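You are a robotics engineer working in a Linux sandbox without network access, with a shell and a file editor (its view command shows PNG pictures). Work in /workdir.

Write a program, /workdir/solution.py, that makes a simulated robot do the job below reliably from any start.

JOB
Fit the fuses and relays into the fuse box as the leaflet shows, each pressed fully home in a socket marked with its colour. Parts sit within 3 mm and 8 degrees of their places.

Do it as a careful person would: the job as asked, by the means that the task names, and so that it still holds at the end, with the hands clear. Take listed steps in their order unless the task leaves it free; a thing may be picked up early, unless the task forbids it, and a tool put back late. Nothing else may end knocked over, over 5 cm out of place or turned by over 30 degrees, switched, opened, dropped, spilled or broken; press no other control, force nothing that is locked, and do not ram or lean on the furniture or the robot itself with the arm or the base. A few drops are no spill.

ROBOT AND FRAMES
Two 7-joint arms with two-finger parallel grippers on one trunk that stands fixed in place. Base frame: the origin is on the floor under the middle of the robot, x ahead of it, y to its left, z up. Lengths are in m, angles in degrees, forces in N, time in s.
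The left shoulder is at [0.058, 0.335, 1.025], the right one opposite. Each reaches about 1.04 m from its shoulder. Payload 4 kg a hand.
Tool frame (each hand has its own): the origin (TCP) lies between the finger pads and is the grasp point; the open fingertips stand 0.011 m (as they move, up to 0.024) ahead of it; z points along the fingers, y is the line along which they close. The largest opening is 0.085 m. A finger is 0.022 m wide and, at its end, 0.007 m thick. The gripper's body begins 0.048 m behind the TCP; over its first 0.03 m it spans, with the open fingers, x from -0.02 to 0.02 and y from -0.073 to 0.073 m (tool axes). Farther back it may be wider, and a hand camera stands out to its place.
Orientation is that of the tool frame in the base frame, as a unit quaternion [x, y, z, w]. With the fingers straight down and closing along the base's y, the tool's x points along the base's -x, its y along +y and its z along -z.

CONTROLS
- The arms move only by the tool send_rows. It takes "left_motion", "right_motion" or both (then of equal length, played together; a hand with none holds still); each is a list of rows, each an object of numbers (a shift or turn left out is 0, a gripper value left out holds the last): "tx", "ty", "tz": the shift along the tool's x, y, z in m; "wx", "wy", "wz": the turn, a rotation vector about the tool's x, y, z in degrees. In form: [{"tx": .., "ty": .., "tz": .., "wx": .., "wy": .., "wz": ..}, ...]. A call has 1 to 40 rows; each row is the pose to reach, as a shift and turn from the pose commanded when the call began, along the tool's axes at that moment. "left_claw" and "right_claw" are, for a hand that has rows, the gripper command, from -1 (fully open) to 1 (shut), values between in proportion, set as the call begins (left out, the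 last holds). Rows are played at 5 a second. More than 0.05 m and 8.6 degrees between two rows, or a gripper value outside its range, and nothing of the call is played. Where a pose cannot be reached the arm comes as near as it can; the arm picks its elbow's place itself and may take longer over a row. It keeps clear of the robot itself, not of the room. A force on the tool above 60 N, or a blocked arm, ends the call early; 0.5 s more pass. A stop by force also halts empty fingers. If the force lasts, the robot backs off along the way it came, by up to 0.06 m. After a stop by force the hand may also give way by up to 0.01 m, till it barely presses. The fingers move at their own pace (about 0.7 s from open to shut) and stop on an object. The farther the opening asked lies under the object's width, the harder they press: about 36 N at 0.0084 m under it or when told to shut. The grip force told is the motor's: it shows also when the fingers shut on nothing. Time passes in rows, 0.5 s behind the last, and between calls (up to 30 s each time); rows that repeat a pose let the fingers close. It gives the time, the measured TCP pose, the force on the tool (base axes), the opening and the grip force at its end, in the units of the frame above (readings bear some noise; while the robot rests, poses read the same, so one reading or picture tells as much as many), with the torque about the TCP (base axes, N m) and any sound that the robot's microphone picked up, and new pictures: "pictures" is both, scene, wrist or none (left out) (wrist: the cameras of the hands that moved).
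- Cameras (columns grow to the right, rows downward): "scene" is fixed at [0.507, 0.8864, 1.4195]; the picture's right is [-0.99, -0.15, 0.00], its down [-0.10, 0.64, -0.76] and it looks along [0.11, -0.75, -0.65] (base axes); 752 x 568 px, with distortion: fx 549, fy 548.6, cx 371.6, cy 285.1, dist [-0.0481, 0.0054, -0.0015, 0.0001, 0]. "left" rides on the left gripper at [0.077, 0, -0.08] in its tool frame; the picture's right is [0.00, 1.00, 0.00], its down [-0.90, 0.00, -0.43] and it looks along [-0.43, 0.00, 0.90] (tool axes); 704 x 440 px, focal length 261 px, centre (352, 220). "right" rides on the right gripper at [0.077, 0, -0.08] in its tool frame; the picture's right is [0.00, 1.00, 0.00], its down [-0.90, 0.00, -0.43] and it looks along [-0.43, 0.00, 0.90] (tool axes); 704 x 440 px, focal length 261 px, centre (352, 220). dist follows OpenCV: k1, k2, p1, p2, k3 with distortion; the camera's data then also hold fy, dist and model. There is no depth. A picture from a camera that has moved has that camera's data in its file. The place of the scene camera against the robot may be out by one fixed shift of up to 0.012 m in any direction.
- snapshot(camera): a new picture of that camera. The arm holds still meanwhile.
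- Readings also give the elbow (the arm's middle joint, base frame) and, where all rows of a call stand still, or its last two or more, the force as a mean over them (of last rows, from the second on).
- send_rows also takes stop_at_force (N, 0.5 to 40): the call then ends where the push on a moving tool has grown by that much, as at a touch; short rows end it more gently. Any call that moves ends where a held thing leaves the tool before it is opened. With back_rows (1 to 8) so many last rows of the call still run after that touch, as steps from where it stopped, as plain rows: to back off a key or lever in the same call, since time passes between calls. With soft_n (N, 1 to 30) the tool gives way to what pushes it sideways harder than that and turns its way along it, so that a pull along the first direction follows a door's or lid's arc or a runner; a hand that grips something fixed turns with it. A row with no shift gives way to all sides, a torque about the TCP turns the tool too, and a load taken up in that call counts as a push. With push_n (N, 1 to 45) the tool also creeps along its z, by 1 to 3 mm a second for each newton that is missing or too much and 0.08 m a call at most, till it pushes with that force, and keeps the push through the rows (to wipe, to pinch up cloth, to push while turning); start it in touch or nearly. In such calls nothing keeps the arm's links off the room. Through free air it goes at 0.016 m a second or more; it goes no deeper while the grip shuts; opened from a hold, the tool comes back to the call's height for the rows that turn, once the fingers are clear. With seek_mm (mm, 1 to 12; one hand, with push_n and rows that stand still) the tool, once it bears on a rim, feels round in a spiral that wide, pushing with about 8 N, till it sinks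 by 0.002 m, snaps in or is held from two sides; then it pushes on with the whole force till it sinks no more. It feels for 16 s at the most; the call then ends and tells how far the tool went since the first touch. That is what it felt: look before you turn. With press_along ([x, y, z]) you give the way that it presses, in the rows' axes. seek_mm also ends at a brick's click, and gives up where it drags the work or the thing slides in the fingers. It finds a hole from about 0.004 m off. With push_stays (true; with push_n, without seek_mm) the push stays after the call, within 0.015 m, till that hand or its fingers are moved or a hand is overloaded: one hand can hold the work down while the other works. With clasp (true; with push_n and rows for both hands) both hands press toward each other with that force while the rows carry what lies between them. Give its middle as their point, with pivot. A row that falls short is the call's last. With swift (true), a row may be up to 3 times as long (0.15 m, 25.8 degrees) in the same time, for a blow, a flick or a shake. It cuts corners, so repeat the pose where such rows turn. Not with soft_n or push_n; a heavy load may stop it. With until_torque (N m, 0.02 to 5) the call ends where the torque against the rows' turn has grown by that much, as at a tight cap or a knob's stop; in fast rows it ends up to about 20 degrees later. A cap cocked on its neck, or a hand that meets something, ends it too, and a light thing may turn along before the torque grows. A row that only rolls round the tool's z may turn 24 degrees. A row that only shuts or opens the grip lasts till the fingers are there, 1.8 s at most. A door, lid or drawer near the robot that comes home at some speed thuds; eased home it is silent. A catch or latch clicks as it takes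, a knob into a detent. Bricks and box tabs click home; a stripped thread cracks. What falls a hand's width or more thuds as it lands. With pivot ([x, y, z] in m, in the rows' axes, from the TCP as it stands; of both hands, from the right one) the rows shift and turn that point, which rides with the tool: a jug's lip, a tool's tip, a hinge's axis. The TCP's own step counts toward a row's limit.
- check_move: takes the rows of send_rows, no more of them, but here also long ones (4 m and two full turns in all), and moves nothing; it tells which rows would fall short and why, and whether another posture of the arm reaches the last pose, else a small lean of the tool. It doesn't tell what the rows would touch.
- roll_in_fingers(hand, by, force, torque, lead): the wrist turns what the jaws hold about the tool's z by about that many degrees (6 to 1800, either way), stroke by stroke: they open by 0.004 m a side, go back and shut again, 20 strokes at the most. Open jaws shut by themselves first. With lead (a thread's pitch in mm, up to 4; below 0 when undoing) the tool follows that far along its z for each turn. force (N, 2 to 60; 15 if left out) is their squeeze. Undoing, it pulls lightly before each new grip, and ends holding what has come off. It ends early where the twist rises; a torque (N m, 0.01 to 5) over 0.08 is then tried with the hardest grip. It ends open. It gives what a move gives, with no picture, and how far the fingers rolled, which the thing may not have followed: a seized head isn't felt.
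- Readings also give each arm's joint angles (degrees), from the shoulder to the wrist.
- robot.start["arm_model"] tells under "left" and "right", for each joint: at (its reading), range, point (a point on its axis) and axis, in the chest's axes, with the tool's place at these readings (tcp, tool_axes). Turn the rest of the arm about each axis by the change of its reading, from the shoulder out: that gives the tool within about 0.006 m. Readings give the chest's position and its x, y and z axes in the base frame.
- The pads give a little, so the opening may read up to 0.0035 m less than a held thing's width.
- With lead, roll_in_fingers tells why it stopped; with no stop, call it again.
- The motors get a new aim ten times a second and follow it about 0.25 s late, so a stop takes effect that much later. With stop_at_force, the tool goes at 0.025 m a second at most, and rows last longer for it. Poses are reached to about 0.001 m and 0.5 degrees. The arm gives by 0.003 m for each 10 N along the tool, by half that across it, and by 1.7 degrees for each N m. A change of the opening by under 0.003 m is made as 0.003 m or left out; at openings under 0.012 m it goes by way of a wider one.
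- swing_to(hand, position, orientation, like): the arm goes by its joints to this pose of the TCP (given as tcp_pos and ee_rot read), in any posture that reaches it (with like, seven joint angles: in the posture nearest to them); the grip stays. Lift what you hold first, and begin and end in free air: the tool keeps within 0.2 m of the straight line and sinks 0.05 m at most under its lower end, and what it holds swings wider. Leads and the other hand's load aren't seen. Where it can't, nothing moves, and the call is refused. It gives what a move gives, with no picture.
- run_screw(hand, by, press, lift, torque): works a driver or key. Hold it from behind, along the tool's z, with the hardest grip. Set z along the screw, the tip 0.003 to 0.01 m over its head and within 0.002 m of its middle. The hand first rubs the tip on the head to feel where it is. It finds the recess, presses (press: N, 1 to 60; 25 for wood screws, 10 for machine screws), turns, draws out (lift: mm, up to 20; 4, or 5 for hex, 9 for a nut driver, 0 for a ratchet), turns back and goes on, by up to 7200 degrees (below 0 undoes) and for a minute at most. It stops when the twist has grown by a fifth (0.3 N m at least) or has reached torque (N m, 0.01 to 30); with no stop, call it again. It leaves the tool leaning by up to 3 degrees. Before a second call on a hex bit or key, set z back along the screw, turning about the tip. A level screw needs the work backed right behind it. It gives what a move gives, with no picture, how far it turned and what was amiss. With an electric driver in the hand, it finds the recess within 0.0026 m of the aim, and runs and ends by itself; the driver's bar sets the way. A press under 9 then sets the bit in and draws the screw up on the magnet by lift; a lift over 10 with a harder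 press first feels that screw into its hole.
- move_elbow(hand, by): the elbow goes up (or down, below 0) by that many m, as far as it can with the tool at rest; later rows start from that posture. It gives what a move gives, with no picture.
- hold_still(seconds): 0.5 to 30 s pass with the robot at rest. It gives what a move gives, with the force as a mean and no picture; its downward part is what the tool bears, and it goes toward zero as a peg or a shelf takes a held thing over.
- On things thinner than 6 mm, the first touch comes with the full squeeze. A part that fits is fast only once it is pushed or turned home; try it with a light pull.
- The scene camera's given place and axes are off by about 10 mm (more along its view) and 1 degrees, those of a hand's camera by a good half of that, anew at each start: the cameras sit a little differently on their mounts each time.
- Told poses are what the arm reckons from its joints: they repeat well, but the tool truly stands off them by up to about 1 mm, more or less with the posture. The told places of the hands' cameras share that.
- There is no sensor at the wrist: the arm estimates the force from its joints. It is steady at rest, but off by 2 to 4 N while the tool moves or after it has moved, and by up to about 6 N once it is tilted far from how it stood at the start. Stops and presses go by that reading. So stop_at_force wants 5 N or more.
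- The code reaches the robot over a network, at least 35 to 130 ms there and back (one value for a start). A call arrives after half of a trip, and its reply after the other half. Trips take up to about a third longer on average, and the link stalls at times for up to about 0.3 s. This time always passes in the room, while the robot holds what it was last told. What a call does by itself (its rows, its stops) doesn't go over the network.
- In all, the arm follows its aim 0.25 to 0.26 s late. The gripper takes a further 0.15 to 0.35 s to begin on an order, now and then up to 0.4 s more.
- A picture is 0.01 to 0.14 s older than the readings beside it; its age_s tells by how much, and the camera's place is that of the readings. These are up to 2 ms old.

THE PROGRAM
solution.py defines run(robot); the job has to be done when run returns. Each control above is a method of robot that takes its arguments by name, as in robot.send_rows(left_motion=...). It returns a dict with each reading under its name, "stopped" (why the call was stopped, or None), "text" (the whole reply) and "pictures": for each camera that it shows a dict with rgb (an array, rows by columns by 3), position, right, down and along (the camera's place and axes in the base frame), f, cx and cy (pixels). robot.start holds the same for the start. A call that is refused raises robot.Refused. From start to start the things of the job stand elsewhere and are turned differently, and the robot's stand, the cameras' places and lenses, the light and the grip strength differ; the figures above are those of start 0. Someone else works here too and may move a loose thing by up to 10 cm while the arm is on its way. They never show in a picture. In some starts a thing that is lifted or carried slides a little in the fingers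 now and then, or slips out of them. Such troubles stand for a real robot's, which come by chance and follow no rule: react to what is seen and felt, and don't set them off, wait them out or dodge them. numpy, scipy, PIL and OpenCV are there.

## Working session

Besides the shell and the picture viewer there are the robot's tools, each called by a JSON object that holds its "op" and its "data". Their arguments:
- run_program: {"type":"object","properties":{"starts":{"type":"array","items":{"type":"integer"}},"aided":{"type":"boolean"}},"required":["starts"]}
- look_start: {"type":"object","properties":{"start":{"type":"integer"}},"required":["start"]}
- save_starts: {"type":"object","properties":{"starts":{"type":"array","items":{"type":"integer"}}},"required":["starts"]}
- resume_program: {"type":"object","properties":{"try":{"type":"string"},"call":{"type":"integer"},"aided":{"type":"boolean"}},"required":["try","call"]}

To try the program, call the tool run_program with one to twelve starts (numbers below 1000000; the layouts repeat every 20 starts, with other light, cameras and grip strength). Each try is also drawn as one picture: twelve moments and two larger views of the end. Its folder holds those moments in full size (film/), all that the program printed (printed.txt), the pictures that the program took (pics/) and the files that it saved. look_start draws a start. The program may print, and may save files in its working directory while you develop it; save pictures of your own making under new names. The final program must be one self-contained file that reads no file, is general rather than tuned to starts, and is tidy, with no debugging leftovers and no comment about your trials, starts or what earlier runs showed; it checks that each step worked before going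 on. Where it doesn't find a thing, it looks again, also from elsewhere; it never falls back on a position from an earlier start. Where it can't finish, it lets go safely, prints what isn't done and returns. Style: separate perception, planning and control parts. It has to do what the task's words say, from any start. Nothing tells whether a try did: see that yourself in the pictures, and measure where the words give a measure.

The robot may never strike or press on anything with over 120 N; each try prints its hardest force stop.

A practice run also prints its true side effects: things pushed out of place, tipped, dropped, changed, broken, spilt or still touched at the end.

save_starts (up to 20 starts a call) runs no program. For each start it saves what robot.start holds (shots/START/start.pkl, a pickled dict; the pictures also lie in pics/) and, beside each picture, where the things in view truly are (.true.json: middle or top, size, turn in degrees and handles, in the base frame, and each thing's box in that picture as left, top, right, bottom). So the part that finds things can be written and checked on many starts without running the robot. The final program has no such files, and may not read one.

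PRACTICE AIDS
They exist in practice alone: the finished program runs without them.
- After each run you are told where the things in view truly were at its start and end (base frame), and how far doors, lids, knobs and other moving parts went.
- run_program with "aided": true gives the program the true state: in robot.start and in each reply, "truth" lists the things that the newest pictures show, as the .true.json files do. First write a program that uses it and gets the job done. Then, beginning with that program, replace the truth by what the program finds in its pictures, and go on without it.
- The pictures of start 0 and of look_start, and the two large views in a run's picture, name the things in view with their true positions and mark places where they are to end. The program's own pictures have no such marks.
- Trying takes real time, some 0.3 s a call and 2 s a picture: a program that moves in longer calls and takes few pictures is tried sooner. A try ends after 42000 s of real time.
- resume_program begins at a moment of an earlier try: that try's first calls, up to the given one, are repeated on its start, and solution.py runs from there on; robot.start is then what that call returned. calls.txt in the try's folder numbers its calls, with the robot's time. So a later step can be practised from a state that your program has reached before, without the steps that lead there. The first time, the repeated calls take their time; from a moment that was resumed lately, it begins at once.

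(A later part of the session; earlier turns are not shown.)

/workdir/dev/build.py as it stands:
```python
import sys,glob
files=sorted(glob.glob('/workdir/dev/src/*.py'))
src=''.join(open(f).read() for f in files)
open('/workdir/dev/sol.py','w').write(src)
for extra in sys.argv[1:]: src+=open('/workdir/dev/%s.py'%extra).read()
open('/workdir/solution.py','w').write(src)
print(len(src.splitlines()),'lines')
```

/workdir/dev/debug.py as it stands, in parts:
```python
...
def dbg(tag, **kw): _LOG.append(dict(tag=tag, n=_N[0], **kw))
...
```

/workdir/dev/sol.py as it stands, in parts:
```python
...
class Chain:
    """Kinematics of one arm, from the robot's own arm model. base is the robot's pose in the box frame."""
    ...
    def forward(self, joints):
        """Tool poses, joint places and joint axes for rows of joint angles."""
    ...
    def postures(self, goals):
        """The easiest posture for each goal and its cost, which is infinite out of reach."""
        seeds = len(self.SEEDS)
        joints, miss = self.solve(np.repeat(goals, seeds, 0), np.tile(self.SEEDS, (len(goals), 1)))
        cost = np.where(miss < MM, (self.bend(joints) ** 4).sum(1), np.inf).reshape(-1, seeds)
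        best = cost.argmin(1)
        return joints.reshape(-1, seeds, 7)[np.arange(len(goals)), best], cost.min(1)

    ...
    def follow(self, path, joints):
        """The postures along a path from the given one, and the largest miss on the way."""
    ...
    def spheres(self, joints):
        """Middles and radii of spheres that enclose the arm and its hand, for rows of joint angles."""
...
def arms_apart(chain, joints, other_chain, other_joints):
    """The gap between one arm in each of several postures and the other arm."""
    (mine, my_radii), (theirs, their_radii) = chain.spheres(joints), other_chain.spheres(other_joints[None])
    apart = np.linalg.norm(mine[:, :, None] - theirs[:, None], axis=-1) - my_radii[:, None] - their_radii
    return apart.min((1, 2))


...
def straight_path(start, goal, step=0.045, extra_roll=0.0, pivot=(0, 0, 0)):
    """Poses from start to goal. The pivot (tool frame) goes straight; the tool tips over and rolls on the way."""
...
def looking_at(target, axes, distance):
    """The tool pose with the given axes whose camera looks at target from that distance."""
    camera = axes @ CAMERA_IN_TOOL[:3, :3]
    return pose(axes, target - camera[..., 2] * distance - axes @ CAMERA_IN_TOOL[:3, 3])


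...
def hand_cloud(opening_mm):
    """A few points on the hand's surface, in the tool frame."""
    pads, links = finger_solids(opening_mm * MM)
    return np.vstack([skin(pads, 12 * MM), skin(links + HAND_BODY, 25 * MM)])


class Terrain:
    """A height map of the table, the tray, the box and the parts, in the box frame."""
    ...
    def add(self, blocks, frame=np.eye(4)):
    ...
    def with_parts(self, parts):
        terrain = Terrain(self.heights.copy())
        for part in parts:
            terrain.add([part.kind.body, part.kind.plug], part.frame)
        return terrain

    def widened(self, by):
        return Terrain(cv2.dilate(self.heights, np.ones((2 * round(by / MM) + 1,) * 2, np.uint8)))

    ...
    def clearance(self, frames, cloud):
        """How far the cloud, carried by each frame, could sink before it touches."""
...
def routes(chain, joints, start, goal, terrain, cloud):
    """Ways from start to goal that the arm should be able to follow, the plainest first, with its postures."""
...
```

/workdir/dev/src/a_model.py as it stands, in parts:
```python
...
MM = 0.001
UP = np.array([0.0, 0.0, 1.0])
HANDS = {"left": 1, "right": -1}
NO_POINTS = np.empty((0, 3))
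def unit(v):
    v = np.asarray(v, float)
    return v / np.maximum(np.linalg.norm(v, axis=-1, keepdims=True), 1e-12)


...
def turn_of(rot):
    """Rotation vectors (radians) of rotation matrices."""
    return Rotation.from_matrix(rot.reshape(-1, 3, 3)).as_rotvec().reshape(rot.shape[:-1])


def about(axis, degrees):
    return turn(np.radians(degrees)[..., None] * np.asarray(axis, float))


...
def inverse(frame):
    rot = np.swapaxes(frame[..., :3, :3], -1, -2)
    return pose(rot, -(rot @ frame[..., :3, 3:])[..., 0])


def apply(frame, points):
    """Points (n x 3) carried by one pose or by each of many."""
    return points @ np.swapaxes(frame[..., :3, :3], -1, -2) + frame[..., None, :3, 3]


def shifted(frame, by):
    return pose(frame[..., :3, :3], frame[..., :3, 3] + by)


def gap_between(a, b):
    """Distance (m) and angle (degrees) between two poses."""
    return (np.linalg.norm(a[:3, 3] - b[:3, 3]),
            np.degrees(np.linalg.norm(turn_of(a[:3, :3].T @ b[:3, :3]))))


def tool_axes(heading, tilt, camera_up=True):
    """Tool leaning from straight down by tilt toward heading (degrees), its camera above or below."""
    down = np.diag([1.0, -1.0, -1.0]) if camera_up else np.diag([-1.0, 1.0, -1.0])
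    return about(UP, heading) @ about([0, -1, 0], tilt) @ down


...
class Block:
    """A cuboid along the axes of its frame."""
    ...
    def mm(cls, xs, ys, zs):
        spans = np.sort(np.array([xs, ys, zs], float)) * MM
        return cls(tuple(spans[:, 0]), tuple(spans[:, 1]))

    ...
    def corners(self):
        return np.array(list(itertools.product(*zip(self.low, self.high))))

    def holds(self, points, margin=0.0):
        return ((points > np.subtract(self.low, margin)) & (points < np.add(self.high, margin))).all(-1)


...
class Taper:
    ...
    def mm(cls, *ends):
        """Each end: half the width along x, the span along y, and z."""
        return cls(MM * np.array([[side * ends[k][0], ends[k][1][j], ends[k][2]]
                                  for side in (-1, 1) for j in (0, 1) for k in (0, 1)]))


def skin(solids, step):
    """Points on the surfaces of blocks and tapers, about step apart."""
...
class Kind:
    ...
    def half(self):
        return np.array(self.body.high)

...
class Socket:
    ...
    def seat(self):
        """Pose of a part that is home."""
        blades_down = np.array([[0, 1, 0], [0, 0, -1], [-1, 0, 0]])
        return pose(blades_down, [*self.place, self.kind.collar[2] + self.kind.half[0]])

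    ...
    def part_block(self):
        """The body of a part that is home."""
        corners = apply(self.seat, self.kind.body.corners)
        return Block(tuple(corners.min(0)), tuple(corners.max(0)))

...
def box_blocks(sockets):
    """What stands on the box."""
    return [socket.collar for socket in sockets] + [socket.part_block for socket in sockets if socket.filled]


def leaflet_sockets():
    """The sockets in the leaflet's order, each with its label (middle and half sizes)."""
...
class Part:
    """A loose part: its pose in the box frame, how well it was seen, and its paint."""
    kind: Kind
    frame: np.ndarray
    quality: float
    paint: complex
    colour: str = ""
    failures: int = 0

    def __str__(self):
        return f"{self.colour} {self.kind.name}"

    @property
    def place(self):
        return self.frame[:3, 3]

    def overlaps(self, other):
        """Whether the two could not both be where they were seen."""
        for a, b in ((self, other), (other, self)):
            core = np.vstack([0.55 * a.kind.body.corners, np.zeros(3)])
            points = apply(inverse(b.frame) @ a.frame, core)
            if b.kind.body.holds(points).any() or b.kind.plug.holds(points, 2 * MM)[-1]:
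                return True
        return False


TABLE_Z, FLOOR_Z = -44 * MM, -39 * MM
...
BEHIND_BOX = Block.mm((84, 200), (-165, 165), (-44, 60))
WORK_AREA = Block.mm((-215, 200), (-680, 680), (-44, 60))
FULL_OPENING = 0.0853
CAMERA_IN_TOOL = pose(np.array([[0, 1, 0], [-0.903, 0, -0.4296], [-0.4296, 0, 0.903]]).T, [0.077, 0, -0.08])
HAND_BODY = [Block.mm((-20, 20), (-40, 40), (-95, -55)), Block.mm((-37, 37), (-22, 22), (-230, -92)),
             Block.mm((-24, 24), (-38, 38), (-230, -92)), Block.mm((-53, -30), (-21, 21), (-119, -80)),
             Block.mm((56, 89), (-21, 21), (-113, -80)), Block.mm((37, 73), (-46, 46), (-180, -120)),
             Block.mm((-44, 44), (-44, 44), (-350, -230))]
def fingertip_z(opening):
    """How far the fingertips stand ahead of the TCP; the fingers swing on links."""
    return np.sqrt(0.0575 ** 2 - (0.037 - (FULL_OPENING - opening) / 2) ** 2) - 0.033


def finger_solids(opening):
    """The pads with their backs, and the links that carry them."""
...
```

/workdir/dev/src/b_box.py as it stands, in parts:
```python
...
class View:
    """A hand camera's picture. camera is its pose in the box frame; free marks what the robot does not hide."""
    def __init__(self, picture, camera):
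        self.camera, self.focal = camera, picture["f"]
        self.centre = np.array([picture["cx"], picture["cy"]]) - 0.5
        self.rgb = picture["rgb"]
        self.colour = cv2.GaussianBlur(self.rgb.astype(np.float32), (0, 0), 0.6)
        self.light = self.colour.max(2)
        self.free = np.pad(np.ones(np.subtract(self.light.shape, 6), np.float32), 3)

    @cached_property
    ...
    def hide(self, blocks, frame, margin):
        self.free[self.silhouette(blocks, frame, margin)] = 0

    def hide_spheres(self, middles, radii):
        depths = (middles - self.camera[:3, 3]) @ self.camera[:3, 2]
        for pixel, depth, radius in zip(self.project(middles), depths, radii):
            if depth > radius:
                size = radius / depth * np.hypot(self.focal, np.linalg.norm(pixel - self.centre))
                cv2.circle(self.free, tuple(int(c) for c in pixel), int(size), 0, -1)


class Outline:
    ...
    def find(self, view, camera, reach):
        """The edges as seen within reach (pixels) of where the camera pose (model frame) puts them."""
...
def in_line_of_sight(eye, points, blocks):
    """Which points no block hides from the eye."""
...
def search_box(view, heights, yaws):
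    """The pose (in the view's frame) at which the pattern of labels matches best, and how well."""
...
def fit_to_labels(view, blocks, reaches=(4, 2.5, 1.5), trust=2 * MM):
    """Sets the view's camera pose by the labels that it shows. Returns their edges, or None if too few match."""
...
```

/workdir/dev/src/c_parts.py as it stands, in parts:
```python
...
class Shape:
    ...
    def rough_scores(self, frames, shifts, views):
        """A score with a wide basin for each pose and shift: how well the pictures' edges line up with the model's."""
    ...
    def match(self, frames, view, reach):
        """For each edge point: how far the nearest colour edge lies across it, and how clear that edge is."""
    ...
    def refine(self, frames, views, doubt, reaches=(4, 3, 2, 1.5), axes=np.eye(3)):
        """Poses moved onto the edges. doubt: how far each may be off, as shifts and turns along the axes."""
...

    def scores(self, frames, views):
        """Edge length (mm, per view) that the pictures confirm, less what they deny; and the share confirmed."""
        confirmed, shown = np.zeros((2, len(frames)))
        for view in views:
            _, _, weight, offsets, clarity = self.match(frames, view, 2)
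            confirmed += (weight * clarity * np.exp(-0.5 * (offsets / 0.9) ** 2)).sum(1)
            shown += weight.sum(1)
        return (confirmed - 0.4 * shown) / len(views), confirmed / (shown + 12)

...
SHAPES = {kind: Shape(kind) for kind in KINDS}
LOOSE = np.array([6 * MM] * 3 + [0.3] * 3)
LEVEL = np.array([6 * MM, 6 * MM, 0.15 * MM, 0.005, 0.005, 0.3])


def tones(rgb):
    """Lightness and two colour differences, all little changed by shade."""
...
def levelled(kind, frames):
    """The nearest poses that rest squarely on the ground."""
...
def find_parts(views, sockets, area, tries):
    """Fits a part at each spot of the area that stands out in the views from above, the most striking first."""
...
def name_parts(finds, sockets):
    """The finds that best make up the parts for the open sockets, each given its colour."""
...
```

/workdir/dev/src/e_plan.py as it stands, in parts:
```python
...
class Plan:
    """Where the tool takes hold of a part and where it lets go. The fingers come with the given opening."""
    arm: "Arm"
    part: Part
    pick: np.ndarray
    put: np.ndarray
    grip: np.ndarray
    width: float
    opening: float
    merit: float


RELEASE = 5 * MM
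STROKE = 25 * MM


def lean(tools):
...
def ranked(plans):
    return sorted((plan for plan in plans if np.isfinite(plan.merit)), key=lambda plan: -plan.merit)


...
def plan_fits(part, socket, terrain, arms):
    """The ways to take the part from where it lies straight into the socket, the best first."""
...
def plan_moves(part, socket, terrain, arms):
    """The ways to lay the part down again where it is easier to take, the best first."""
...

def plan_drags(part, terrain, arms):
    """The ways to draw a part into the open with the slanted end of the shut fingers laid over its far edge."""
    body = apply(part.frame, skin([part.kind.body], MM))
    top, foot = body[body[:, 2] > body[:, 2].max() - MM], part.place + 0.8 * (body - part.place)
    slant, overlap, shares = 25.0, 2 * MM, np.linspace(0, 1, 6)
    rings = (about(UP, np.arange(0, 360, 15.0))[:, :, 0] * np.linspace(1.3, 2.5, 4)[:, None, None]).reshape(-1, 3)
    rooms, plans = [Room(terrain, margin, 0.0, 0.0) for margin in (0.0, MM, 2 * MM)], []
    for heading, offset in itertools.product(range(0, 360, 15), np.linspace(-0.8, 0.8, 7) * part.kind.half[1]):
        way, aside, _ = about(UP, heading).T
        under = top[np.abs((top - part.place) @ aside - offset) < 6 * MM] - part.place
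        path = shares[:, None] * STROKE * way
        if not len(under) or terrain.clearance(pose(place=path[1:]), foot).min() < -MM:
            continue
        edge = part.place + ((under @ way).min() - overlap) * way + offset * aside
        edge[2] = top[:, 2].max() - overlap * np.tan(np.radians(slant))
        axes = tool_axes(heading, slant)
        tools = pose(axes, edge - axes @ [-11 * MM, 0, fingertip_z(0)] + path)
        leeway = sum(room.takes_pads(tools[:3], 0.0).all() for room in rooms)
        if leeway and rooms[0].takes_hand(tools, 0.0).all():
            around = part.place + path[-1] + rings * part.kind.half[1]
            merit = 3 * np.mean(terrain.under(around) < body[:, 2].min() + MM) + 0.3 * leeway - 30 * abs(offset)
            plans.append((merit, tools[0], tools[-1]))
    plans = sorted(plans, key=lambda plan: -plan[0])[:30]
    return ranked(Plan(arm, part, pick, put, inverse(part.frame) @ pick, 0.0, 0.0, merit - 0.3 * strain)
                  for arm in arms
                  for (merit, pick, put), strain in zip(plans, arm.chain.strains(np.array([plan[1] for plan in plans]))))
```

```bash
cd /workdir && python3 - <<'E'
import re
def sub(f,a,b,n=1):
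    s=open(f).read(); assert s.count(a)>=1,(f,a); open(f,'w').write(s.replace(a,b) if n==0 else s.replace(a,b,n))
# ---- model
sub('dev/src/a_model.py','''    colour: str = ""
    failures: int = 0
''','''    colour: str = ""
''')
sub('dev/src/a_model.py','''def gap_between(a, b):''','''def raised(frame, height):
    return shifted(frame, height * UP)


def gap_between(a, b):''')
# ---- view
sub('dev/src/b_box.py','''        self.free = np.pad(np.ones(np.subtract(self.light.shape, 6), np.float32), 3)
''','''        self.unhide()

    def unhide(self):
        self.free = np.pad(np.ones(np.subtract(self.light.shape, 6), np.float32), 3)
''')
open('dev/src/c_parts.py','a').write('''

def relocate(part, view):
    """Where a close view shows the part lying near its last place, and the share of its edges that confirm it."""
    shape, steps = SHAPES[part.kind], np.linspace(-6 * MM, 6 * MM, 9)
    shifts = np.array(list(itertools.product(steps, steps, [0.0])))
    frames = pose(about(UP, np.arange(-24, 25, 8.0)) @ part.frame[:3, :3], part.place)
    frames = shifted(frames, shifts[shape.rough_scores(frames, shifts, [view]).argmax(1)])
    frames = shape.refine(np.concatenate([part.frame[None], frames]), [view], LEVEL, (3, 2, 1.5))
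    scores, shares = shape.scores(frames, [view])
    return frames[scores.argmax()], shares[scores.argmax()]


def locate_held(kind, guess, tool, opening, views):
    """The pose of a part between the pads and the share of its edges that confirm it.

    The pads fix its sides, but it may have slid or swung between them.
    """
    pads, links = finger_solids(opening)
    for view in views:
        view.unhide()
        side = apply(inverse(tool), view.camera[None, :3, 3])[0, 1]
        if abs(side) > opening / 2:
            view.hide([solid for solid in pads + links if solid.corners[:, 1].mean() * side > 0], tool, 2)
    shape, axes, steps = SHAPES[kind], tool[:3, :3], np.linspace(-6 * MM, 6 * MM, 9)
    shifts = np.array(list(itertools.product(steps, [-MM, 0.0, MM], steps))) @ axes.T
    frames = pose(about(axes[:, 1], np.arange(-24, 25, 6.0)) @ guess[:3, :3], guess[:3, 3])
    frames = shifted(frames, shifts[shape.rough_scores(frames, shifts, views).argmax(1)])
    frames = shape.refine(np.concatenate([guess[None], frames]), views, HELD, (3, 2, 1.5, 1.5), axes)
    scores, shares = shape.scores(frames, views)
    best = np.argmax(scores - [0.5 * distance / MM + 0.1 * angle for distance, angle in (gap_between(guess, f) for f in frames)])
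    return frames[best], shares[best]


def locate_seated(socket, views):
    """How high over its seat the views show a part standing in the socket, and the share of its edges that confirm it."""
    shape = SHAPES[socket.kind]
    frames = shifted(socket.seat, np.arange(0, socket.kind.tip - socket.kind.half[0], 1.5 * MM)[:, None] * UP)
    frames = shape.refine(frames, views, SEATED, (2, 1.5))
    scores, shares = shape.scores(frames, views, blades=False)
    return frames[scores.argmax(), 2, 3] - socket.seat[2, 3], shares[scores.argmax()]
''')
sub('dev/src/c_parts.py','''LEVEL = np.array([6 * MM, 6 * MM, 0.15 * MM, 0.005, 0.005, 0.3])
''','''LEVEL = np.array([6 * MM, 6 * MM, 0.15 * MM, 0.005, 0.005, 0.3])
HELD = np.array([2 * MM, 1 * MM, 2 * MM, 0.01, 0.1, 0.01])
SEATED = np.array([0.2 * MM, 0.2 * MM, 2 * MM, 0.01, 0.01, 0.01])
''')
sub('dev/src/c_parts.py','''    def scores(self, frames, views):''','''    def scores(self, frames, views, blades=True):''')
sub('dev/src/c_parts.py','''            _, _, weight, offsets, clarity = self.match(frames, view, 2)
''','''            _, _, weight, offsets, clarity = self.match(frames, view, 2)
            weight[:, self.on_blades] *= blades
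''')
# ---- planning
s=open('dev/src/e_plan.py').read()
s=s.replace('''        axes = tool_axes(heading, slant)
        tools = pose(axes, edge - axes @ [-11 * MM, 0, fingertip_z(0)] + path)
''','''        tools = fingertip_at(edge + path, tool_axes(heading, slant))
''').replace('''def plan_drags(part, terrain, arms):''','''def fingertip_at(places, axes):
    """Poses of a leaning tool whose shut fingers have their lowest edge at the places."""
    return pose(axes, places - axes @ [-11 * MM, 0, fingertip_z(0)])


def plan_drags(part, terrain, arms):''')
s+='''

def plan_press(socket, arms):
    """The arm and tool pose that put the shut fingers' edge on the top of a part that is home."""
    top = np.array([*socket.place, socket.part_block.high[2]])
    tools = fingertip_at(top, np.array([tool_axes(heading, tilt) for heading in (0, 20, -20) for tilt in (10, 18, 26)]))
    costs = np.array([arm.chain.strains(tools) + 0.02 * lean(tools) for arm in arms])
    arm, tool = np.unravel_index(costs.argmin(), costs.shape)
    return arms[arm], tools[tool]


def watch_poses(watcher, holder, kind, frame, blocks, terrain):
    """Poses from which the watcher's camera sees the held part well and from another side than the holder's."""
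    tool, points = holder.pose, apply(frame, skin([kind.body, kind.plug], kind.half[2]))
    target = apply(frame, np.array([[kind.half[0], 0, 0]]))[0]
    axes = np.array([tool_axes(heading, tilt) for heading in range(-120, 121, 15) for tilt in (45, 60, 75)])
    tools = looking_at(target, axes, 0.19)
    tools = tools[terrain.widened(0.02).clearance(tools, hand_cloud(round(FULL_OPENING / MM))) > 0.015]
    eyes = (tools @ CAMERA_IN_TOOL)[:, :3, 3]
    hand = finger_solids(holder.opening + MM)[0] + HAND_BODY + [Block.mm((-20, 20), (-60, 60), (-90, -18))]
    shown = np.array([np.mean(in_line_of_sight(eye, points, blocks)
                              & in_line_of_sight(local, apply(inverse(tool), points), hand))
                      for eye, local in zip(eyes, apply(inverse(tool), eyes))])
    sights, own = unit(target - eyes), unit(target - (tool @ CAMERA_IN_TOOL)[:3, 3])
    joints, strains = watcher.chain.postures(tools)
    merits = 2 * shown + np.linalg.norm(np.cross(sights, own), axis=1) + np.hypot(*sights[:, :2].T) - 0.3 * strains
    stroke, _ = holder.chain.follow([raised(tool, -0.02), raised(tool, 0.04)], holder.joints)
    for posture in stroke:
        merits[arms_apart(watcher.chain, joints, holder.chain, posture) < 0.025] = -np.inf
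    return [tools[i] for i in np.argsort(-merits) if np.isfinite(merits[i])]
'''
open('dev/src/e_plan.py','w').write(s)
E
cat > dev/src/f_arm.py <<'E'


# ======================================================================================
# Control: one arm
# ======================================================================================

STIFFNESS = 1500.0
HOVER = 0.04


class Hitch(Exception):
    """A step did not go as planned; the job recovers and tries again."""


class Arm:
    """One arm with its hand and camera. Poses and forces are in the box frame; load is what it holds (tool frame)."""

    def __init__(self, robot, hand, base):
        self.robot, self.hand, self.side = robot, hand, HANDS[hand]
        self.chain = Chain(robot.start, hand, base)
        self.mount, self.mask_margin = CAMERA_IN_TOOL, 20
        self.other = None
        self.reading = robot.start
        self.load = NO_POINTS

    def read(self, name):
        return np.array(self.reading[f"{self.hand}_{name}"])

    @property
    def told(self):
        """The tool's pose in the robot's base frame."""
        return pose(Rotation.from_quat(self.read("ee_rot")).as_matrix(), self.read("tcp_pos"))

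    @property
    def pose(self):
        return self.chain.base @ self.told

    @property
    def joints(self):
        return np.radians(self.read("joint angles"))

    @property
    def opening(self):
        return float(self.read("opening"))

    @property
    def force(self):
        return self.chain.base[:3, :3] @ self.read("wrist_force")

    @property
    def rest(self):
        return self.chain.base @ pose(tool_axes(-25 * self.side, 20), [0.42, 0.5 * self.side, 0.98])

    def rows(self, path, origin=None):
        """Rows toward the poses. Taken from the measured pose, they also make up for the arm's last miss."""
        steps = inverse(self.pose if origin is None else origin) @ np.array(path)
        values = np.hstack([steps[:, :3, 3], np.degrees(turn_of(steps[:, :3, :3]))])
        return {f"{self.hand}_motion": [dict(zip(("tx", "ty", "tz", "wx", "wy", "wz"), row)) for row in values.tolist()]}

    def call(self, control, **arguments):
        try:
            return getattr(self.robot, control)(**arguments)
        except self.robot.Refused as refusal:
            raise Hitch(f"the {self.hand} arm refused: {refusal}") from refusal

    def send(self, path, opening=None, origin=None, **options):
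        """One call along the path; an opening of 0 grips. Tells why it was stopped, if it was."""
        if opening is not None:
            options[f"{self.hand}_claw"] = float(np.clip(1 - 2 * opening / FULL_OPENING, -1, 1))
        self.reading = self.call("send_rows", **self.rows(path, origin), **options)
        return self.reading["stopped"]

    def glide(self, goal, step=0.015, **options):
        return self.send(straight_path(self.pose, goal, step), **options)

    def set_fingers(self, opening):
        """Opens or shuts the fingers and waits until they stand."""
        for _ in range(4):
            before = self.opening
            self.send([self.pose] * 3, opening)
            if abs(self.opening - (opening or before)) < MM or not opening and self.read("grasp_force") > 15:
                return

    def play(self, path, opening=None):
        """Follows a path through free air, in as many calls as it takes."""
        while len(path):
            turned = np.array([gap_between(self.pose, p)[1] for p in path[:40]])
            count = int(np.argmax(np.r_[turned, 180] > 165))
            stopped = self.send(path[:count], opening)
            if stopped or gap_between(self.pose, path[count - 1])[0] > 0.012:
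                raise Hitch(f"the {self.hand} arm did not get where it was sent ({stopped or 'out of reach'})")
            path = path[count:]

    def reaches(self, path):
        """Asks the robot whether the arm can follow the path."""
        some = np.array(path)[::-1][::len(path) // 40 + 1][::-1]
        try:
            return "fall short" not in self.call("check_move", **self.rows(some))["text"]
        except Hitch:
            return False

    def travel(self, goal, terrain, opening=None, then=(), make_room=True):
        """Goes to the goal over everything in the way, in a posture that also reaches the poses in then."""
        wide = terrain.widened(0.028)
        if not self.try_routes(goal, wide, opening, then, make_room):
            self.change_posture(goal, wide, make_room)
            if not self.try_routes(goal, wide, opening, then, make_room):
                raise Hitch(f"there is no way for the {self.hand} arm")

    def try_routes(self, goal, wide, opening=None, then=(), make_room=False):
        widths = {round(width / MM) for width in (self.opening, opening) if width is not None}
        cloud = np.vstack([self.load] + [hand_cloud(width) for width in widths])
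        for path, trail in routes(self.chain, self.joints, self.pose, goal, wide, cloud):
            if not self.passes(trail) and not (make_room and self.other.retire(wide) and self.passes(trail)):
                continue
            if self.reaches([*path, *then]):
                self.play(path, opening)
                return True
        return False

    def passes(self, trail):
        return arms_apart(self.chain, trail, self.other.chain, self.other.joints).min() > 0.012

    def retire(self, wide):
        """Makes room for the other arm. Tells whether it moved."""
        return gap_between(self.pose, self.rest)[0] > 0.02 and self.try_routes(self.rest, wide)

    def change_posture(self, goal, wide, make_room):
        """Swings, high over the front of the tray, into the posture that suits the goal."""
        joints, cost = self.chain.postures(goal[None])
        if not np.isfinite(cost[0]) or not make_room:
            raise Hitch(f"the {self.hand} arm does not reach there")
        self.other.retire(wide)
        near, high = (pose(end[:3, :3], [min(end[0, 3], -0.08), end[1, 3], 0.2]) for end in (self.pose, goal))
        if not self.try_routes(near, wide):
            self.glide(raised(self.pose, max(0.2 - self.pose[2, 3], 0)), 0.04)
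        like, _ = self.chain.follow(straight_path(goal, high), joints)
        told = inverse(self.chain.base) @ self.chain.forward(like[-1:])[0][0]
        dbg("swing", hand=self.hand, goal=goal)
        self.reading = self.call("swing_to", hand=self.hand, position=told[:3, 3].tolist(),
                                 orientation=Rotation.from_matrix(told[:3, :3]).as_quat().tolist(),
                                 like=np.degrees(like[-1]).tolist())

    def can_reach(self, goal):
        return bool(np.isfinite(self.chain.strains(goal)).all())

    def look(self):
        """A view from the hand's camera, with both hands and the other arm masked out."""
        view = View(self.call("snapshot", camera=self.hand)["pictures"][self.hand], self.pose @ self.mount)
        pads, links = finger_solids(self.opening)
        view.hide(pads, self.pose, self.mask_margin)
        view.hide(links + HAND_BODY[:1], self.pose, self.mask_margin + 4)
        view.hide(sum(finger_solids(self.other.opening), HAND_BODY), self.other.pose, self.mask_margin + 3)
        middles, radii = self.other.chain.spheres(self.other.joints[None])
        limbs = np.linalg.norm(middles[0] - self.other.pose[:3, 3], axis=1) > 0.2
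        view.hide_spheres(middles[0, limbs], radii[limbs])
        return view


class Push:
    """Presses an arm's tool straight down against the arm's own springiness, and lets up again at the end.

    It keeps the tool's orientation and gives way sideways, so that the tray is not shoved.
    """

    def __init__(self, arm):
        self.arm, self.start, self.aim, self.idle = arm, arm.pose, arm.pose, arm.force
        self.snapped = False

    def __enter__(self):
        return self

    def __exit__(self, *_):
        if self.aim is not None:
            self.arm.send(straight_path(self.aim, self.arm.pose, 0.015), origin=self.aim)

    @property
    def force(self):
        return self.arm.force - self.idle

    @property
    def sunk(self):
        return self.start[2, 3] - self.arm.pose[2, 3]

    def deeper(self, by):
        aside = 0.8 * self.force * [1, 1, 0] / STIFFNESS * (self.force[2] > 5)
        rot = self.start[:3, :3] @ self.arm.pose[:3, :3].T @ self.aim[:3, :3]
        origin, self.aim = self.aim, pose(rot, self.aim[:3, 3] + aside - by * UP)
        stopped = self.arm.send(straight_path(origin, self.aim, 3 * MM), origin=origin)
        self.snapped |= any(sound in str(self.arm.reading.get("heard")) for sound in ("snap", "click"))
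        dbg("push", sunk=self.sunk, force=self.force, off=(self.arm.pose - self.start)[:3, 3] * 1e3,
            turn=gap_between(self.arm.pose, self.start)[1], snapped=self.snapped)
        if stopped:
            self.aim = None
            raise Hitch(f"the push was stopped ({stopped})")

    def home(self, depth):
        """Pushes harder and harder until the part snaps in, it cannot take more, or the tool has sunk by depth."""
        for _ in range(16):
            if self.snapped or self.force[2] > 47 or self.sunk > depth:
                break
            self.deeper(4 * MM)
        return self.snapped
E
cat > dev/src/g_job.py <<'E'


# ======================================================================================
# Control: the job
# ======================================================================================

SURVEY_SPOTS = np.array([(0.09, 0.06), (-0.14, 0.04), (-0.14, 0.19), (0.06, 0.22), (0.06, 0.37), (-0.14, 0.35),
                         (-0.14, 0.51), (0.04, 0.51)])
AIM_GAP = 4 * MM


class Job:
    """Holds what is known of the box and the loose parts, and works through the sockets."""

    def __init__(self, robot):
        first_guess = pose(place=[-0.68, 0.0, -0.78])
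        self.arms = [Arm(robot, hand, first_guess) for hand in HANDS]
        self.arms[0].other, self.arms[1].other = self.arms[::-1]
        self.sockets = leaflet_sockets()
        self.parts = []
        self.in_hand = None
        self.failed_picks = []
        self.unsure_of = []
        self.surveys = 0

    def terrain(self, without=None):
        terrain = Terrain().with_parts(part for part in self.parts if part is not without)
        terrain.add(self.standing)
        return terrain

    @property
    def standing(self):
        """What stands on the box and may hide its labels."""
        return box_blocks(self.sockets)

    # ---- finding things

    def find_box(self, arm):
        """Looks along the table until the box is found, and takes its frame for both arms."""
        for y in (0.0, 0.25, -0.25, 0.1, -0.1):
            arm.travel(looking_at(np.array([-0.04, y, 0]), tool_axes(0, 25), 0.3), self.terrain(), FULL_OPENING)
            view = arm.look()
            box, score = search_box(view, np.arange(-0.05, 0.051, 0.0125), np.arange(-30, 31, 3))
            view.camera = inverse(box) @ view.camera
            found = fit_to_labels(view, self.standing, trust=0.01)
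            dbg("find_box", box=box, score=score, found=found is not None)
            if found:
                for each in self.arms:
                    each.chain.base = inverse(box) @ each.chain.base
                return
        raise Hitch("the fuse box was not found")

    def calibrate(self, arm):
        """Views the labels from several sides to learn where the arm's camera really sits."""
        sights = []
        for heading, tilt, distance in ((0, 25, 0.19), (20, 25, 0.17), (0, 42, 0.19), (-40, 8, 0.17), (-70, 25, 0.19),
                                        (-70, 52, 0.19)):
            goal = looking_at(np.array([-0.02, 0.0, 0]), tool_axes(heading * arm.side, tilt), distance)
            if not arm.can_reach(goal):
                continue
            arm.travel(goal, self.terrain(), FULL_OPENING)
            view = arm.look()
            box, score = search_box(view, np.arange(-0.03, 0.031, 0.0075), (-2, 0, 2))
            view.camera = inverse(box) @ view.camera
            edges = fit_to_labels(view, self.standing, trust=0.01)
            dbg("calib", box=box, score=score, n_edges=edges and len(edges.points), hand=arm.hand)
            if edges:
                sights.append((arm.told, edges))
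        if len(sights) < 4:
            raise Hitch("the labels were not seen well enough")
        arm.mount, arm.chain.base, miss = calibrate(sights, arm.opening)
        arm.mask_margin = 3
        dbg("calibrated", hand=arm.hand, mount=arm.mount, base=arm.chain.base, miss=miss)

    def survey(self, area=WORK_AREA):
        """Looks over the area from above, each time from other places, and renews the parts known there."""
        views, shift = [], 0.03 * about(UP, 137.5 * self.surveys)[:2, 0] * (self.surveys > 0)
        self.surveys += 1
        for arm in self.arms:
            for spot in SURVEY_SPOTS * [1, arm.side] + shift:
                goal = looking_at(np.array([*spot, FLOOR_Z]), tool_axes(0, 25), 0.235)
                if area.holds(np.array([*spot, 0.0]), 0.1) and arm.can_reach(goal):
                    arm.travel(goal, self.terrain(), 0.004)
                    views.append(arm.look())
                    dbg("survey", hand=arm.hand, camera=views[-1].camera)
        tries = 45 if area is WORK_AREA else 20
        kept = [part for part in self.parts if not area.holds(part.place, -0.01)]
        finds = [find for find in find_parts(views, self.sockets, area, tries) if not any(map(find.overlaps, kept))]
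        self.parts = name_parts(kept + finds, self.sockets)
        dbg("parts", parts=[(p.kind.name, p.frame, p.quality, p.paint, p.colour) for p in self.parts])

    def survey_near(self, place, reach=0.125):
        self.survey(Block(tuple(np.maximum(place - [reach, reach, 1], WORK_AREA.low)),
                          tuple(np.minimum(place + [reach, reach, 1], WORK_AREA.high))))

    # ---- taking, laying down and drawing out

    def approach(self, plan):
        """Hovers over the part and looks at it closely. Tells whether the plan, moved along with the part, still holds."""
        arm, part = plan.arm, plan.part
        arm.travel(raised(plan.pick, HOVER), self.terrain(), plan.opening if plan.width else 0.04, [plan.pick])
        view = arm.look()
        frame, share = relocate(part, view)
        distance, angle = gap_between(frame, part.frame)
        dbg("hover", kind=part.kind.name, colour=part.colour, old=part.frame, frame=frame, share=share, moved=(distance * 1e3, angle),
            paint=paint(part.kind, frame, [view]))
        if share < 0.45:
            self.unsure_of.append(part.place)
            raise Hitch(f"the {part} is not where it was seen")
        plan.pick, part.frame = frame @ inverse(part.frame) @ plan.pick, frame
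        return distance < 2 * MM and angle < 5

    def lower(self, plan):
        """Brings the fingers down round the part."""
        arm = plan.arm
        arm.glide(raised(plan.pick, HOVER / 2 + plan.part.kind.half[2]), opening=plan.opening)
        if abs(arm.opening - plan.opening) > 1.5 * MM:
            arm.set_fingers(plan.opening)
        arm.glide(plan.pick, 5 * MM, stop_at_force=10)
        dbg("lowered", off=(arm.pose - plan.pick)[:3, 3] * 1e3, force=arm.force)
        if gap_between(arm.pose, plan.pick)[0] > 2.5 * MM:
            raise Hitch(f"the fingers met something beside the {plan.part}")

    def take(self, plan):
        arm, part = plan.arm, plan.part
        self.failed_picks.append(plan.pick)
        self.unsure_of.append(part.place)
        self.lower(plan)
        arm.set_fingers(0.0)
        dbg("shut", opening=arm.opening, width=plan.width)
        if not plan.least_width < arm.opening < plan.width + 2 * MM:
            arm.set_fingers(plan.opening)
            raise Hitch(f"the fingers did not shut on the {part} as planned")
        plan.grip = plan.grip @ inverse(plan.pick) @ arm.pose
        arm.load = apply(inverse(plan.grip), skin([part.kind.body, part.kind.plug], 8 * MM))
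        self.in_hand = plan
        self.parts.remove(part)
        arm.glide(raised(arm.pose, HOVER))
        self.check_hold()
        self.failed_picks.pop()
        self.unsure_of.pop()

    def check_hold(self):
        if self.in_hand.arm.opening < self.in_hand.least_width:
            raise Hitch(f"the {self.in_hand.part} slipped out of the fingers")

    def let_go(self, spread):
        arm = self.in_hand.arm
        arm.set_fingers(arm.opening + spread)
        arm.load, self.in_hand = NO_POINTS, None
        arm.glide(raised(arm.pose, HOVER))

    def lay(self, put):
        """Sets the held part down with the tool at that pose."""
        plan = self.in_hand
        arm, part = plan.arm, plan.part
        arm.travel(raised(put, HOVER), self.terrain(), then=[put])
        self.check_hold()
        arm.glide(raised(put, 0.012))
        arm.glide(put, 4 * MM, stop_at_force=6)
        dbg("laid", off=(arm.pose - put)[:3, 3] * 1e3, force=arm.force, opening=arm.opening)
        part.frame = levelled(part.kind, (arm.pose @ inverse(plan.grip))[None])[0]
        self.parts.append(part)
        self.let_go(plan.opening - plan.width)

    def drag(self, plan):
        arm, stroke = plan.arm, STROKE * unit((plan.put[:3, 2]) * [1, 1, 0])
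        self.failed_picks.append(plan.pick)
        self.unsure_of.append(plan.part.place)
        self.lower(plan)
        pressed = raised(plan.pick, -2 * MM)
        arm.send([pressed, *straight_path(pressed, shifted(pressed, stroke), 3 * MM)], stop_at_force=20)
        dbg("dragged", off=(arm.pose - plan.pick)[:3, 3] * 1e3, force=arm.force)
        arm.glide(raised(arm.pose, HOVER))
        self.survey_near(self.unsure_of.pop(), 0.06)

    # ---- fitting

    def post_watcher(self, holder, kind, frame):
        watcher, terrain = holder.other, self.terrain()
        for goal in watch_poses(watcher, holder, kind, frame, self.standing, terrain)[:8]:
            if watcher.try_routes(goal, terrain.widened(0.028), FULL_OPENING):
                return
        raise Hitch("the other hand's camera found no place to watch from")

    def box_views(self):
        """A view from each hand, placed by the box's labels."""
        views = []
        for arm in self.arms:
            view = arm.look()
            guess = view.camera
            edges = fit_to_labels(view, self.standing, (5, 3, 2, 1.5))
            dbg("box_view", hand=arm.hand, guess=guess, camera=view.camera, edges=edges and len(edges.points))
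            if edges:
                views.append(view)
        return views

    def aim(self, socket):
        """The tool pose at which the held part would be home, from where the cameras see it now."""
        plan = self.in_hand
        arm, kind, views = plan.arm, socket.kind, self.box_views()
        if not views:
            raise Hitch("the box's labels were not seen")
        guess = arm.pose @ inverse(plan.grip)
        frame, share = locate_held(kind, guess, arm.pose, arm.opening, views)
        dbg("aim", kind=kind.name, guess=guess, frame=frame, share=share, tool=arm.pose, hand=arm.hand, opening=arm.opening)
        if share < 0.3:
            raise Hitch(f"the {plan.part} does not sit in the fingers as planned")
        plan.grip = inverse(frame) @ arm.pose
        return min(socket.seat @ kind.symmetries @ plan.grip, key=lambda put: gap_between(put, arm.pose)[1])

    def insert(self, arm, put, blades):
        """Feels the blades into the slot and pushes. Tells whether they went in, and whether the part snapped home."""
        arm.glide(raised(put, blades + 1.5 * MM))
        arm.glide(raised(put, blades + 1.5 * MM))
        with Push(arm) as push:
            push.deeper(7 * MM)
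            entered = push.sunk > 3 * MM
            return entered, entered and push.home(blades + 5 * MM)

    def fit(self, socket):
        plan = self.in_hand
        arm, kind, put = plan.arm, socket.kind, plan.put
        blades = kind.tip - kind.half[0]
        arm.travel(raised(put, blades + HOVER), self.terrain(), then=[put])
        self.check_hold()
        for attempt, aside in enumerate((0, 0, 1, -1)):
            arm.glide(raised(put, blades + AIM_GAP + 4 * MM * (attempt == 0)))
            if attempt == 0:
                self.post_watcher(arm, kind, arm.pose @ inverse(plan.grip))
            put = self.aim(socket)
            entered, snapped = self.insert(arm, shifted(put, [0, aside * MM, 0]), blades)
            dbg("inserted", socket=str(socket), entered=entered, snapped=snapped, miss=(arm.pose - put)[:3, 3] * 1e3,
                lean=lean(put), opening=arm.opening)
            if entered:
                break
            self.check_hold()
        else:
            raise Hitch(f"the {plan.part} did not go into its socket")
        socket.filled = True
        self.let_go(RELEASE)
        if not snapped:
            self.press(socket)
        view = arm.other.look()
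        edges = fit_to_labels(view, self.standing)
        dbg("seated", result=locate_seated(socket, [view]), edges=edges and len(edges.points), camera=view.camera)

    def press(self, socket):
        """Presses a part that stands in its socket home with the shut fingers."""
        arm, tool = plan_press(socket, self.arms)
        blades = socket.kind.tip - socket.kind.half[0]
        arm.travel(raised(tool, blades + 0.02), self.terrain(), 0.0, [tool])
        arm.glide(raised(tool, blades))
        with Push(arm) as push:
            push.home(blades + 3 * MM)
        dbg("pressed", socket=str(socket), snapped=push.snapped, miss=(arm.pose - tool)[:3, 3] * 1e3)
        arm.glide(raised(arm.pose, HOVER))

    # ---- choosing and recovering

    def best(self, plans):
        """The best of the plans that does not repeat a pick that has failed."""
        def is_new(plan):
            return all(distance > 5 * MM or angle > 10 for distance, angle in
                       (gap_between(plan.pick, failed) for failed in self.failed_picks))
        return next(filter(is_new, ranked(plans)), None)

    def parts_for(self, socket):
        return [part for part in self.parts if part.kind is socket.kind and part.colour == socket.colour]

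    def socket_for(self, part):
        return next(socket for socket in self.sockets if not socket.filled and part in self.parts_for(socket))

    def rearrange(self, parts):
        """Lays one of the parts down on a better spot, or draws it into the open. Tells whether there was a way."""
        plan = self.best(plan for part in parts
                         for plan in plan_moves(part, self.socket_for(part), self.terrain(part), self.arms))
        plan = plan or self.best(plan for part in parts for plan in plan_drags(part, self.terrain(part), self.arms))
        if plan:
            dbg("plan", what="move" if plan.width else "drag", part=str(plan.part), hand=plan.arm.hand, pick=plan.pick, put=plan.put, merit=plan.merit)
        if plan and self.approach(plan):
            if plan.width:
                self.take(plan)
                self.lay(plan.put)
            else:
                self.drag(plan)
        return plan is not None

    def advance(self, socket):
        """Fits the socket's part, or does one thing toward that."""
        parts = self.parts_for(socket)
        if not parts:
            self.survey()
            return
        plan = self.best(plan for part in parts for plan in plan_fits(part, socket, self.terrain(part), self.arms))
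        if plan:
            dbg("plan", what="fit", part=str(plan.part), hand=plan.arm.hand, pick=plan.pick, put=plan.put, merit=plan.merit)
            if self.approach(plan):
                self.take(plan)
                self.fit(socket)
        elif not self.rearrange(parts):
            near = [other for other in self.parts
                    if any(0 < np.linalg.norm(other.place - part.place) < 0.07 for part in parts)]
            if not self.rearrange(near):
                self.failed_picks.clear()
                self.unsure_of.append(parts[0].place)
                raise Hitch(f"there is no way to take the {parts[0]}")

    def put_hands_in_order(self):
        """Lays down what is held and notes where a part may have fallen."""
        plan = self.in_hand
        for arm in self.arms:
            if arm.pose[2, 3] < 0.08:
                arm.glide(raised(arm.pose, HOVER))
        if plan and plan.arm.opening < plan.least_width:
            self.unsure_of.append(plan.arm.pose[:3, 3])
            plan.arm.load, self.in_hand = NO_POINTS, None
        elif plan:
            self.lay(raised(plan.pick, 1.5 * MM))
            self.unsure_of.append(plan.part.place)

    def persist(self, step, is_done, attempts):
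        """Repeats a step until it is done, recovering from each hitch."""
        hitched = False
        for _ in range(attempts):
            if is_done():
                break
            try:
                if hitched:
                    self.put_hands_in_order()
                    while self.unsure_of:
                        self.survey_near(self.unsure_of.pop())
                hitched = False
                step()
            except Hitch as hitch:
                print(f"trying again: {hitch}")
                dbg("hitch", why=str(hitch))
                hitched = True

    def do(self):
        self.find_box(self.arms[0])
        for arm in self.arms:
            self.calibrate(arm)
        self.survey()

        def behind():
            return [part for part in self.parts if BEHIND_BOX.holds(part.place)]
        self.persist(lambda: self.rearrange(behind()), lambda: not behind(), 4 * len(behind()))
        for socket in self.sockets:
            self.persist(lambda: self.advance(socket), lambda: socket.filled, 10)
        self.put_hands_in_order()
        for arm in self.arms:
            arm.retire(self.terrain().widened(0.028))
        for socket in self.sockets:
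            if not socket.filled:
                print(f"not done: {socket}")


def run(robot):
    Job(robot).do()
E
python3 - <<'E'
s=open('/workdir/dev/src/e_plan.py').read()
s=s.replace('''    opening: float
    merit: float
''','''    opening: float
    merit: float

    @property
    def least_width(self):
        """Below this opening the fingers do not hold the part as planned; pinched askew, it may turn square."""
        return (self.width if abs(self.grip[1, 1]) > 0.99 else 2 * self.part.kind.half[:2].min()) - 3.5 * MM
''')
open('/workdir/dev/src/e_plan.py','w').write(s)
E
python3 dev/build.py debug && python3 -c "
import time,sys; sys.path.insert(0,'dev'); from sol import *
t=time.time(); Terrain(); print(time.time()-t)"
```

```text
1963 lines
0.00886678695678711
```

{"op": "run_program", "data": {"starts": [0]}}

```text
start 0: the program ran to its end; ended at 3741 s after 2511 calls; force stops 5, the hardest at 70 N; side effects: fog relay on the floor; picture: runs/012_start0/film.png
truly, at the start (base frame, m): ten amp fuse middle [0.557, 0.112, 0.748], turned -102.0 degrees; fifteen amp fuse middle [0.713, 0.551, 0.743], turned 63.0 degrees; five amp fuse middle [0.714, 0.503, 0.743], turned -132.0 degrees; twenty amp fuse middle [0.815, 0.402, 0.748], turned 110.0 degrees; thirty amp fuse middle [0.689, 0.314, 0.748], turned 10.0 degrees; fifteen amp fuse middle [0.758, 0.232, 0.748], turned 116.0 degrees; ten amp fuse middle [0.805, 0.36, 0.748], turned 27.0 degrees; thirty amp fuse middle [0.613, 0.45, 0.748], turned 115.0 degrees; five amp fuse middle [0.635, 0.382, 0.748], turned 97.0 degrees; twenty amp fuse middle [0.788, 0.266, 0.748], turned 76.0 degrees; large forty amp fuse middle [0.732, -0.172, 0.749], turned -31.0 degrees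; large sixty amp fuse middle [0.51, -0.2, 0.744], turned -11.0 degrees; large fifty amp fuse middle [0.798, -0.147, 0.749], turned 149.0 degrees; large forty amp fuse middle [0.65, -0.275, 0.749], turned 77.0 degrees; horn relay middle [0.562, -0.14, 0.759], turned -167.0 degrees; fan relay middle [0.746, -0.279, 0.759], turned 166.0 degrees
truly, at the end (base frame, m): ten amp fuse middle [0.641, 0.171, 0.794], turned 90.0 degrees; fifteen amp fuse middle [0.687, 0.171, 0.794], turned 90.0 degrees; five amp fuse middle [0.641, 0.119, 0.794], turned 90.0 degrees; thirty amp fuse middle [0.693, 0.315, 0.748], turned 14.0 degrees; fifteen amp fuse middle [0.641, 0.145, 0.794], turned 90.0 degrees; ten amp fuse middle [0.683, 0.157, 0.789], turned -90.0 degrees; thirty amp fuse middle [0.64, 0.067, 0.794], turned -90.0 degrees; five amp fuse middle [0.684, 0.08, 0.788], turned 90.0 degrees; twenty amp fuse middle [0.686, 0.067, 0.794], turned 89.0 degrees; large forty amp fuse middle [0.642, 0.015, 0.801], turned -90.0 degrees; large sixty amp fuse middle [0.642, -0.015, 0.802], turned -91.0 degrees; large fifty amp fuse middle [0.692, 0.015, 0.801], turned 90.0 degrees; large forty amp fuse middle [0.692, -0.015, 0.801], turned -90.0 degrees; horn relay middle [0.708, 0.244, 0.762], turned -133.0 degrees; fan relay middle [0.72, 0.129, 0.797], turned 25.0 degrees; pump relay middle [0.811, -0.091, 0.764], turned 52.0 degrees
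er hand's camera found no place to watch from
trying again: the right arm did not get where it was sent (stopped in row 7 (right hand): the held thing left the tool; the commanded pose is now the measured one)
trying again: the other hand's camera found no place to watch from
trying again: the other hand's camera found no place to watch from
trying again: the right arm did not get where it was sent (stopped in row 6 (right hand): the held thing left the tool; the commanded pose is now the measured one)
trying again: the other hand's camera found no place to watch from
trying again: the other hand's camera found no place to watch from
trying again: the other hand's camera found no place to watch from
trying again: the other hand's camera found no place to watch from
trying again: the other hand's camera found no place to watch from
trying again: the other hand's camera found no place to watch from
trying again: the other hand's camera found no place to watch from
trying again: the other hand's camera found no place to watch from
trying again: the other hand's camera found no place to watch from
trying again: the other hand's camera found no place to watch from
trying again: the other hand's camera found no place to watch from
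trying again: the other hand's camera found no place to watch from
trying again: the yellow fuse did not go into its socket
trying again: the push was stopped (stopped in row 3 (left hand): the arm was blocked (hand on something outside); the commanded pose is now the measured one)
trying again: the push was stopped (stopped in row 3 (left hand): the arm was blocked (hand on something outside); the commanded pose is now the measured one)
trying again: the left arm refused: it found no way there; nothing moved
trying again: the green fuse did not go into its socket
trying again: the green fuse did not go into its socket
trying again: the green fuse did not go into its socket
trying again: the push was stopped (stopped in row 4 (left hand): the force on the tool passed its limit at 61 N (the readings are from after the stop); the commanded pose is now the measured one)
trying again: the green fuse did not go into its socket
trying again: the yellow fuse did not go into its socket
trying again: there is no way for the left arm
not done: purple relay (step 2)
not done: yellow relay (step 2)
not done: green relay (step 2)
not done: grey relay (step 2)
not done: green fuse (step 4)
calls 2511 cpu 491 wall 6112 began Fri Jan  1 12:20:53 2027
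```

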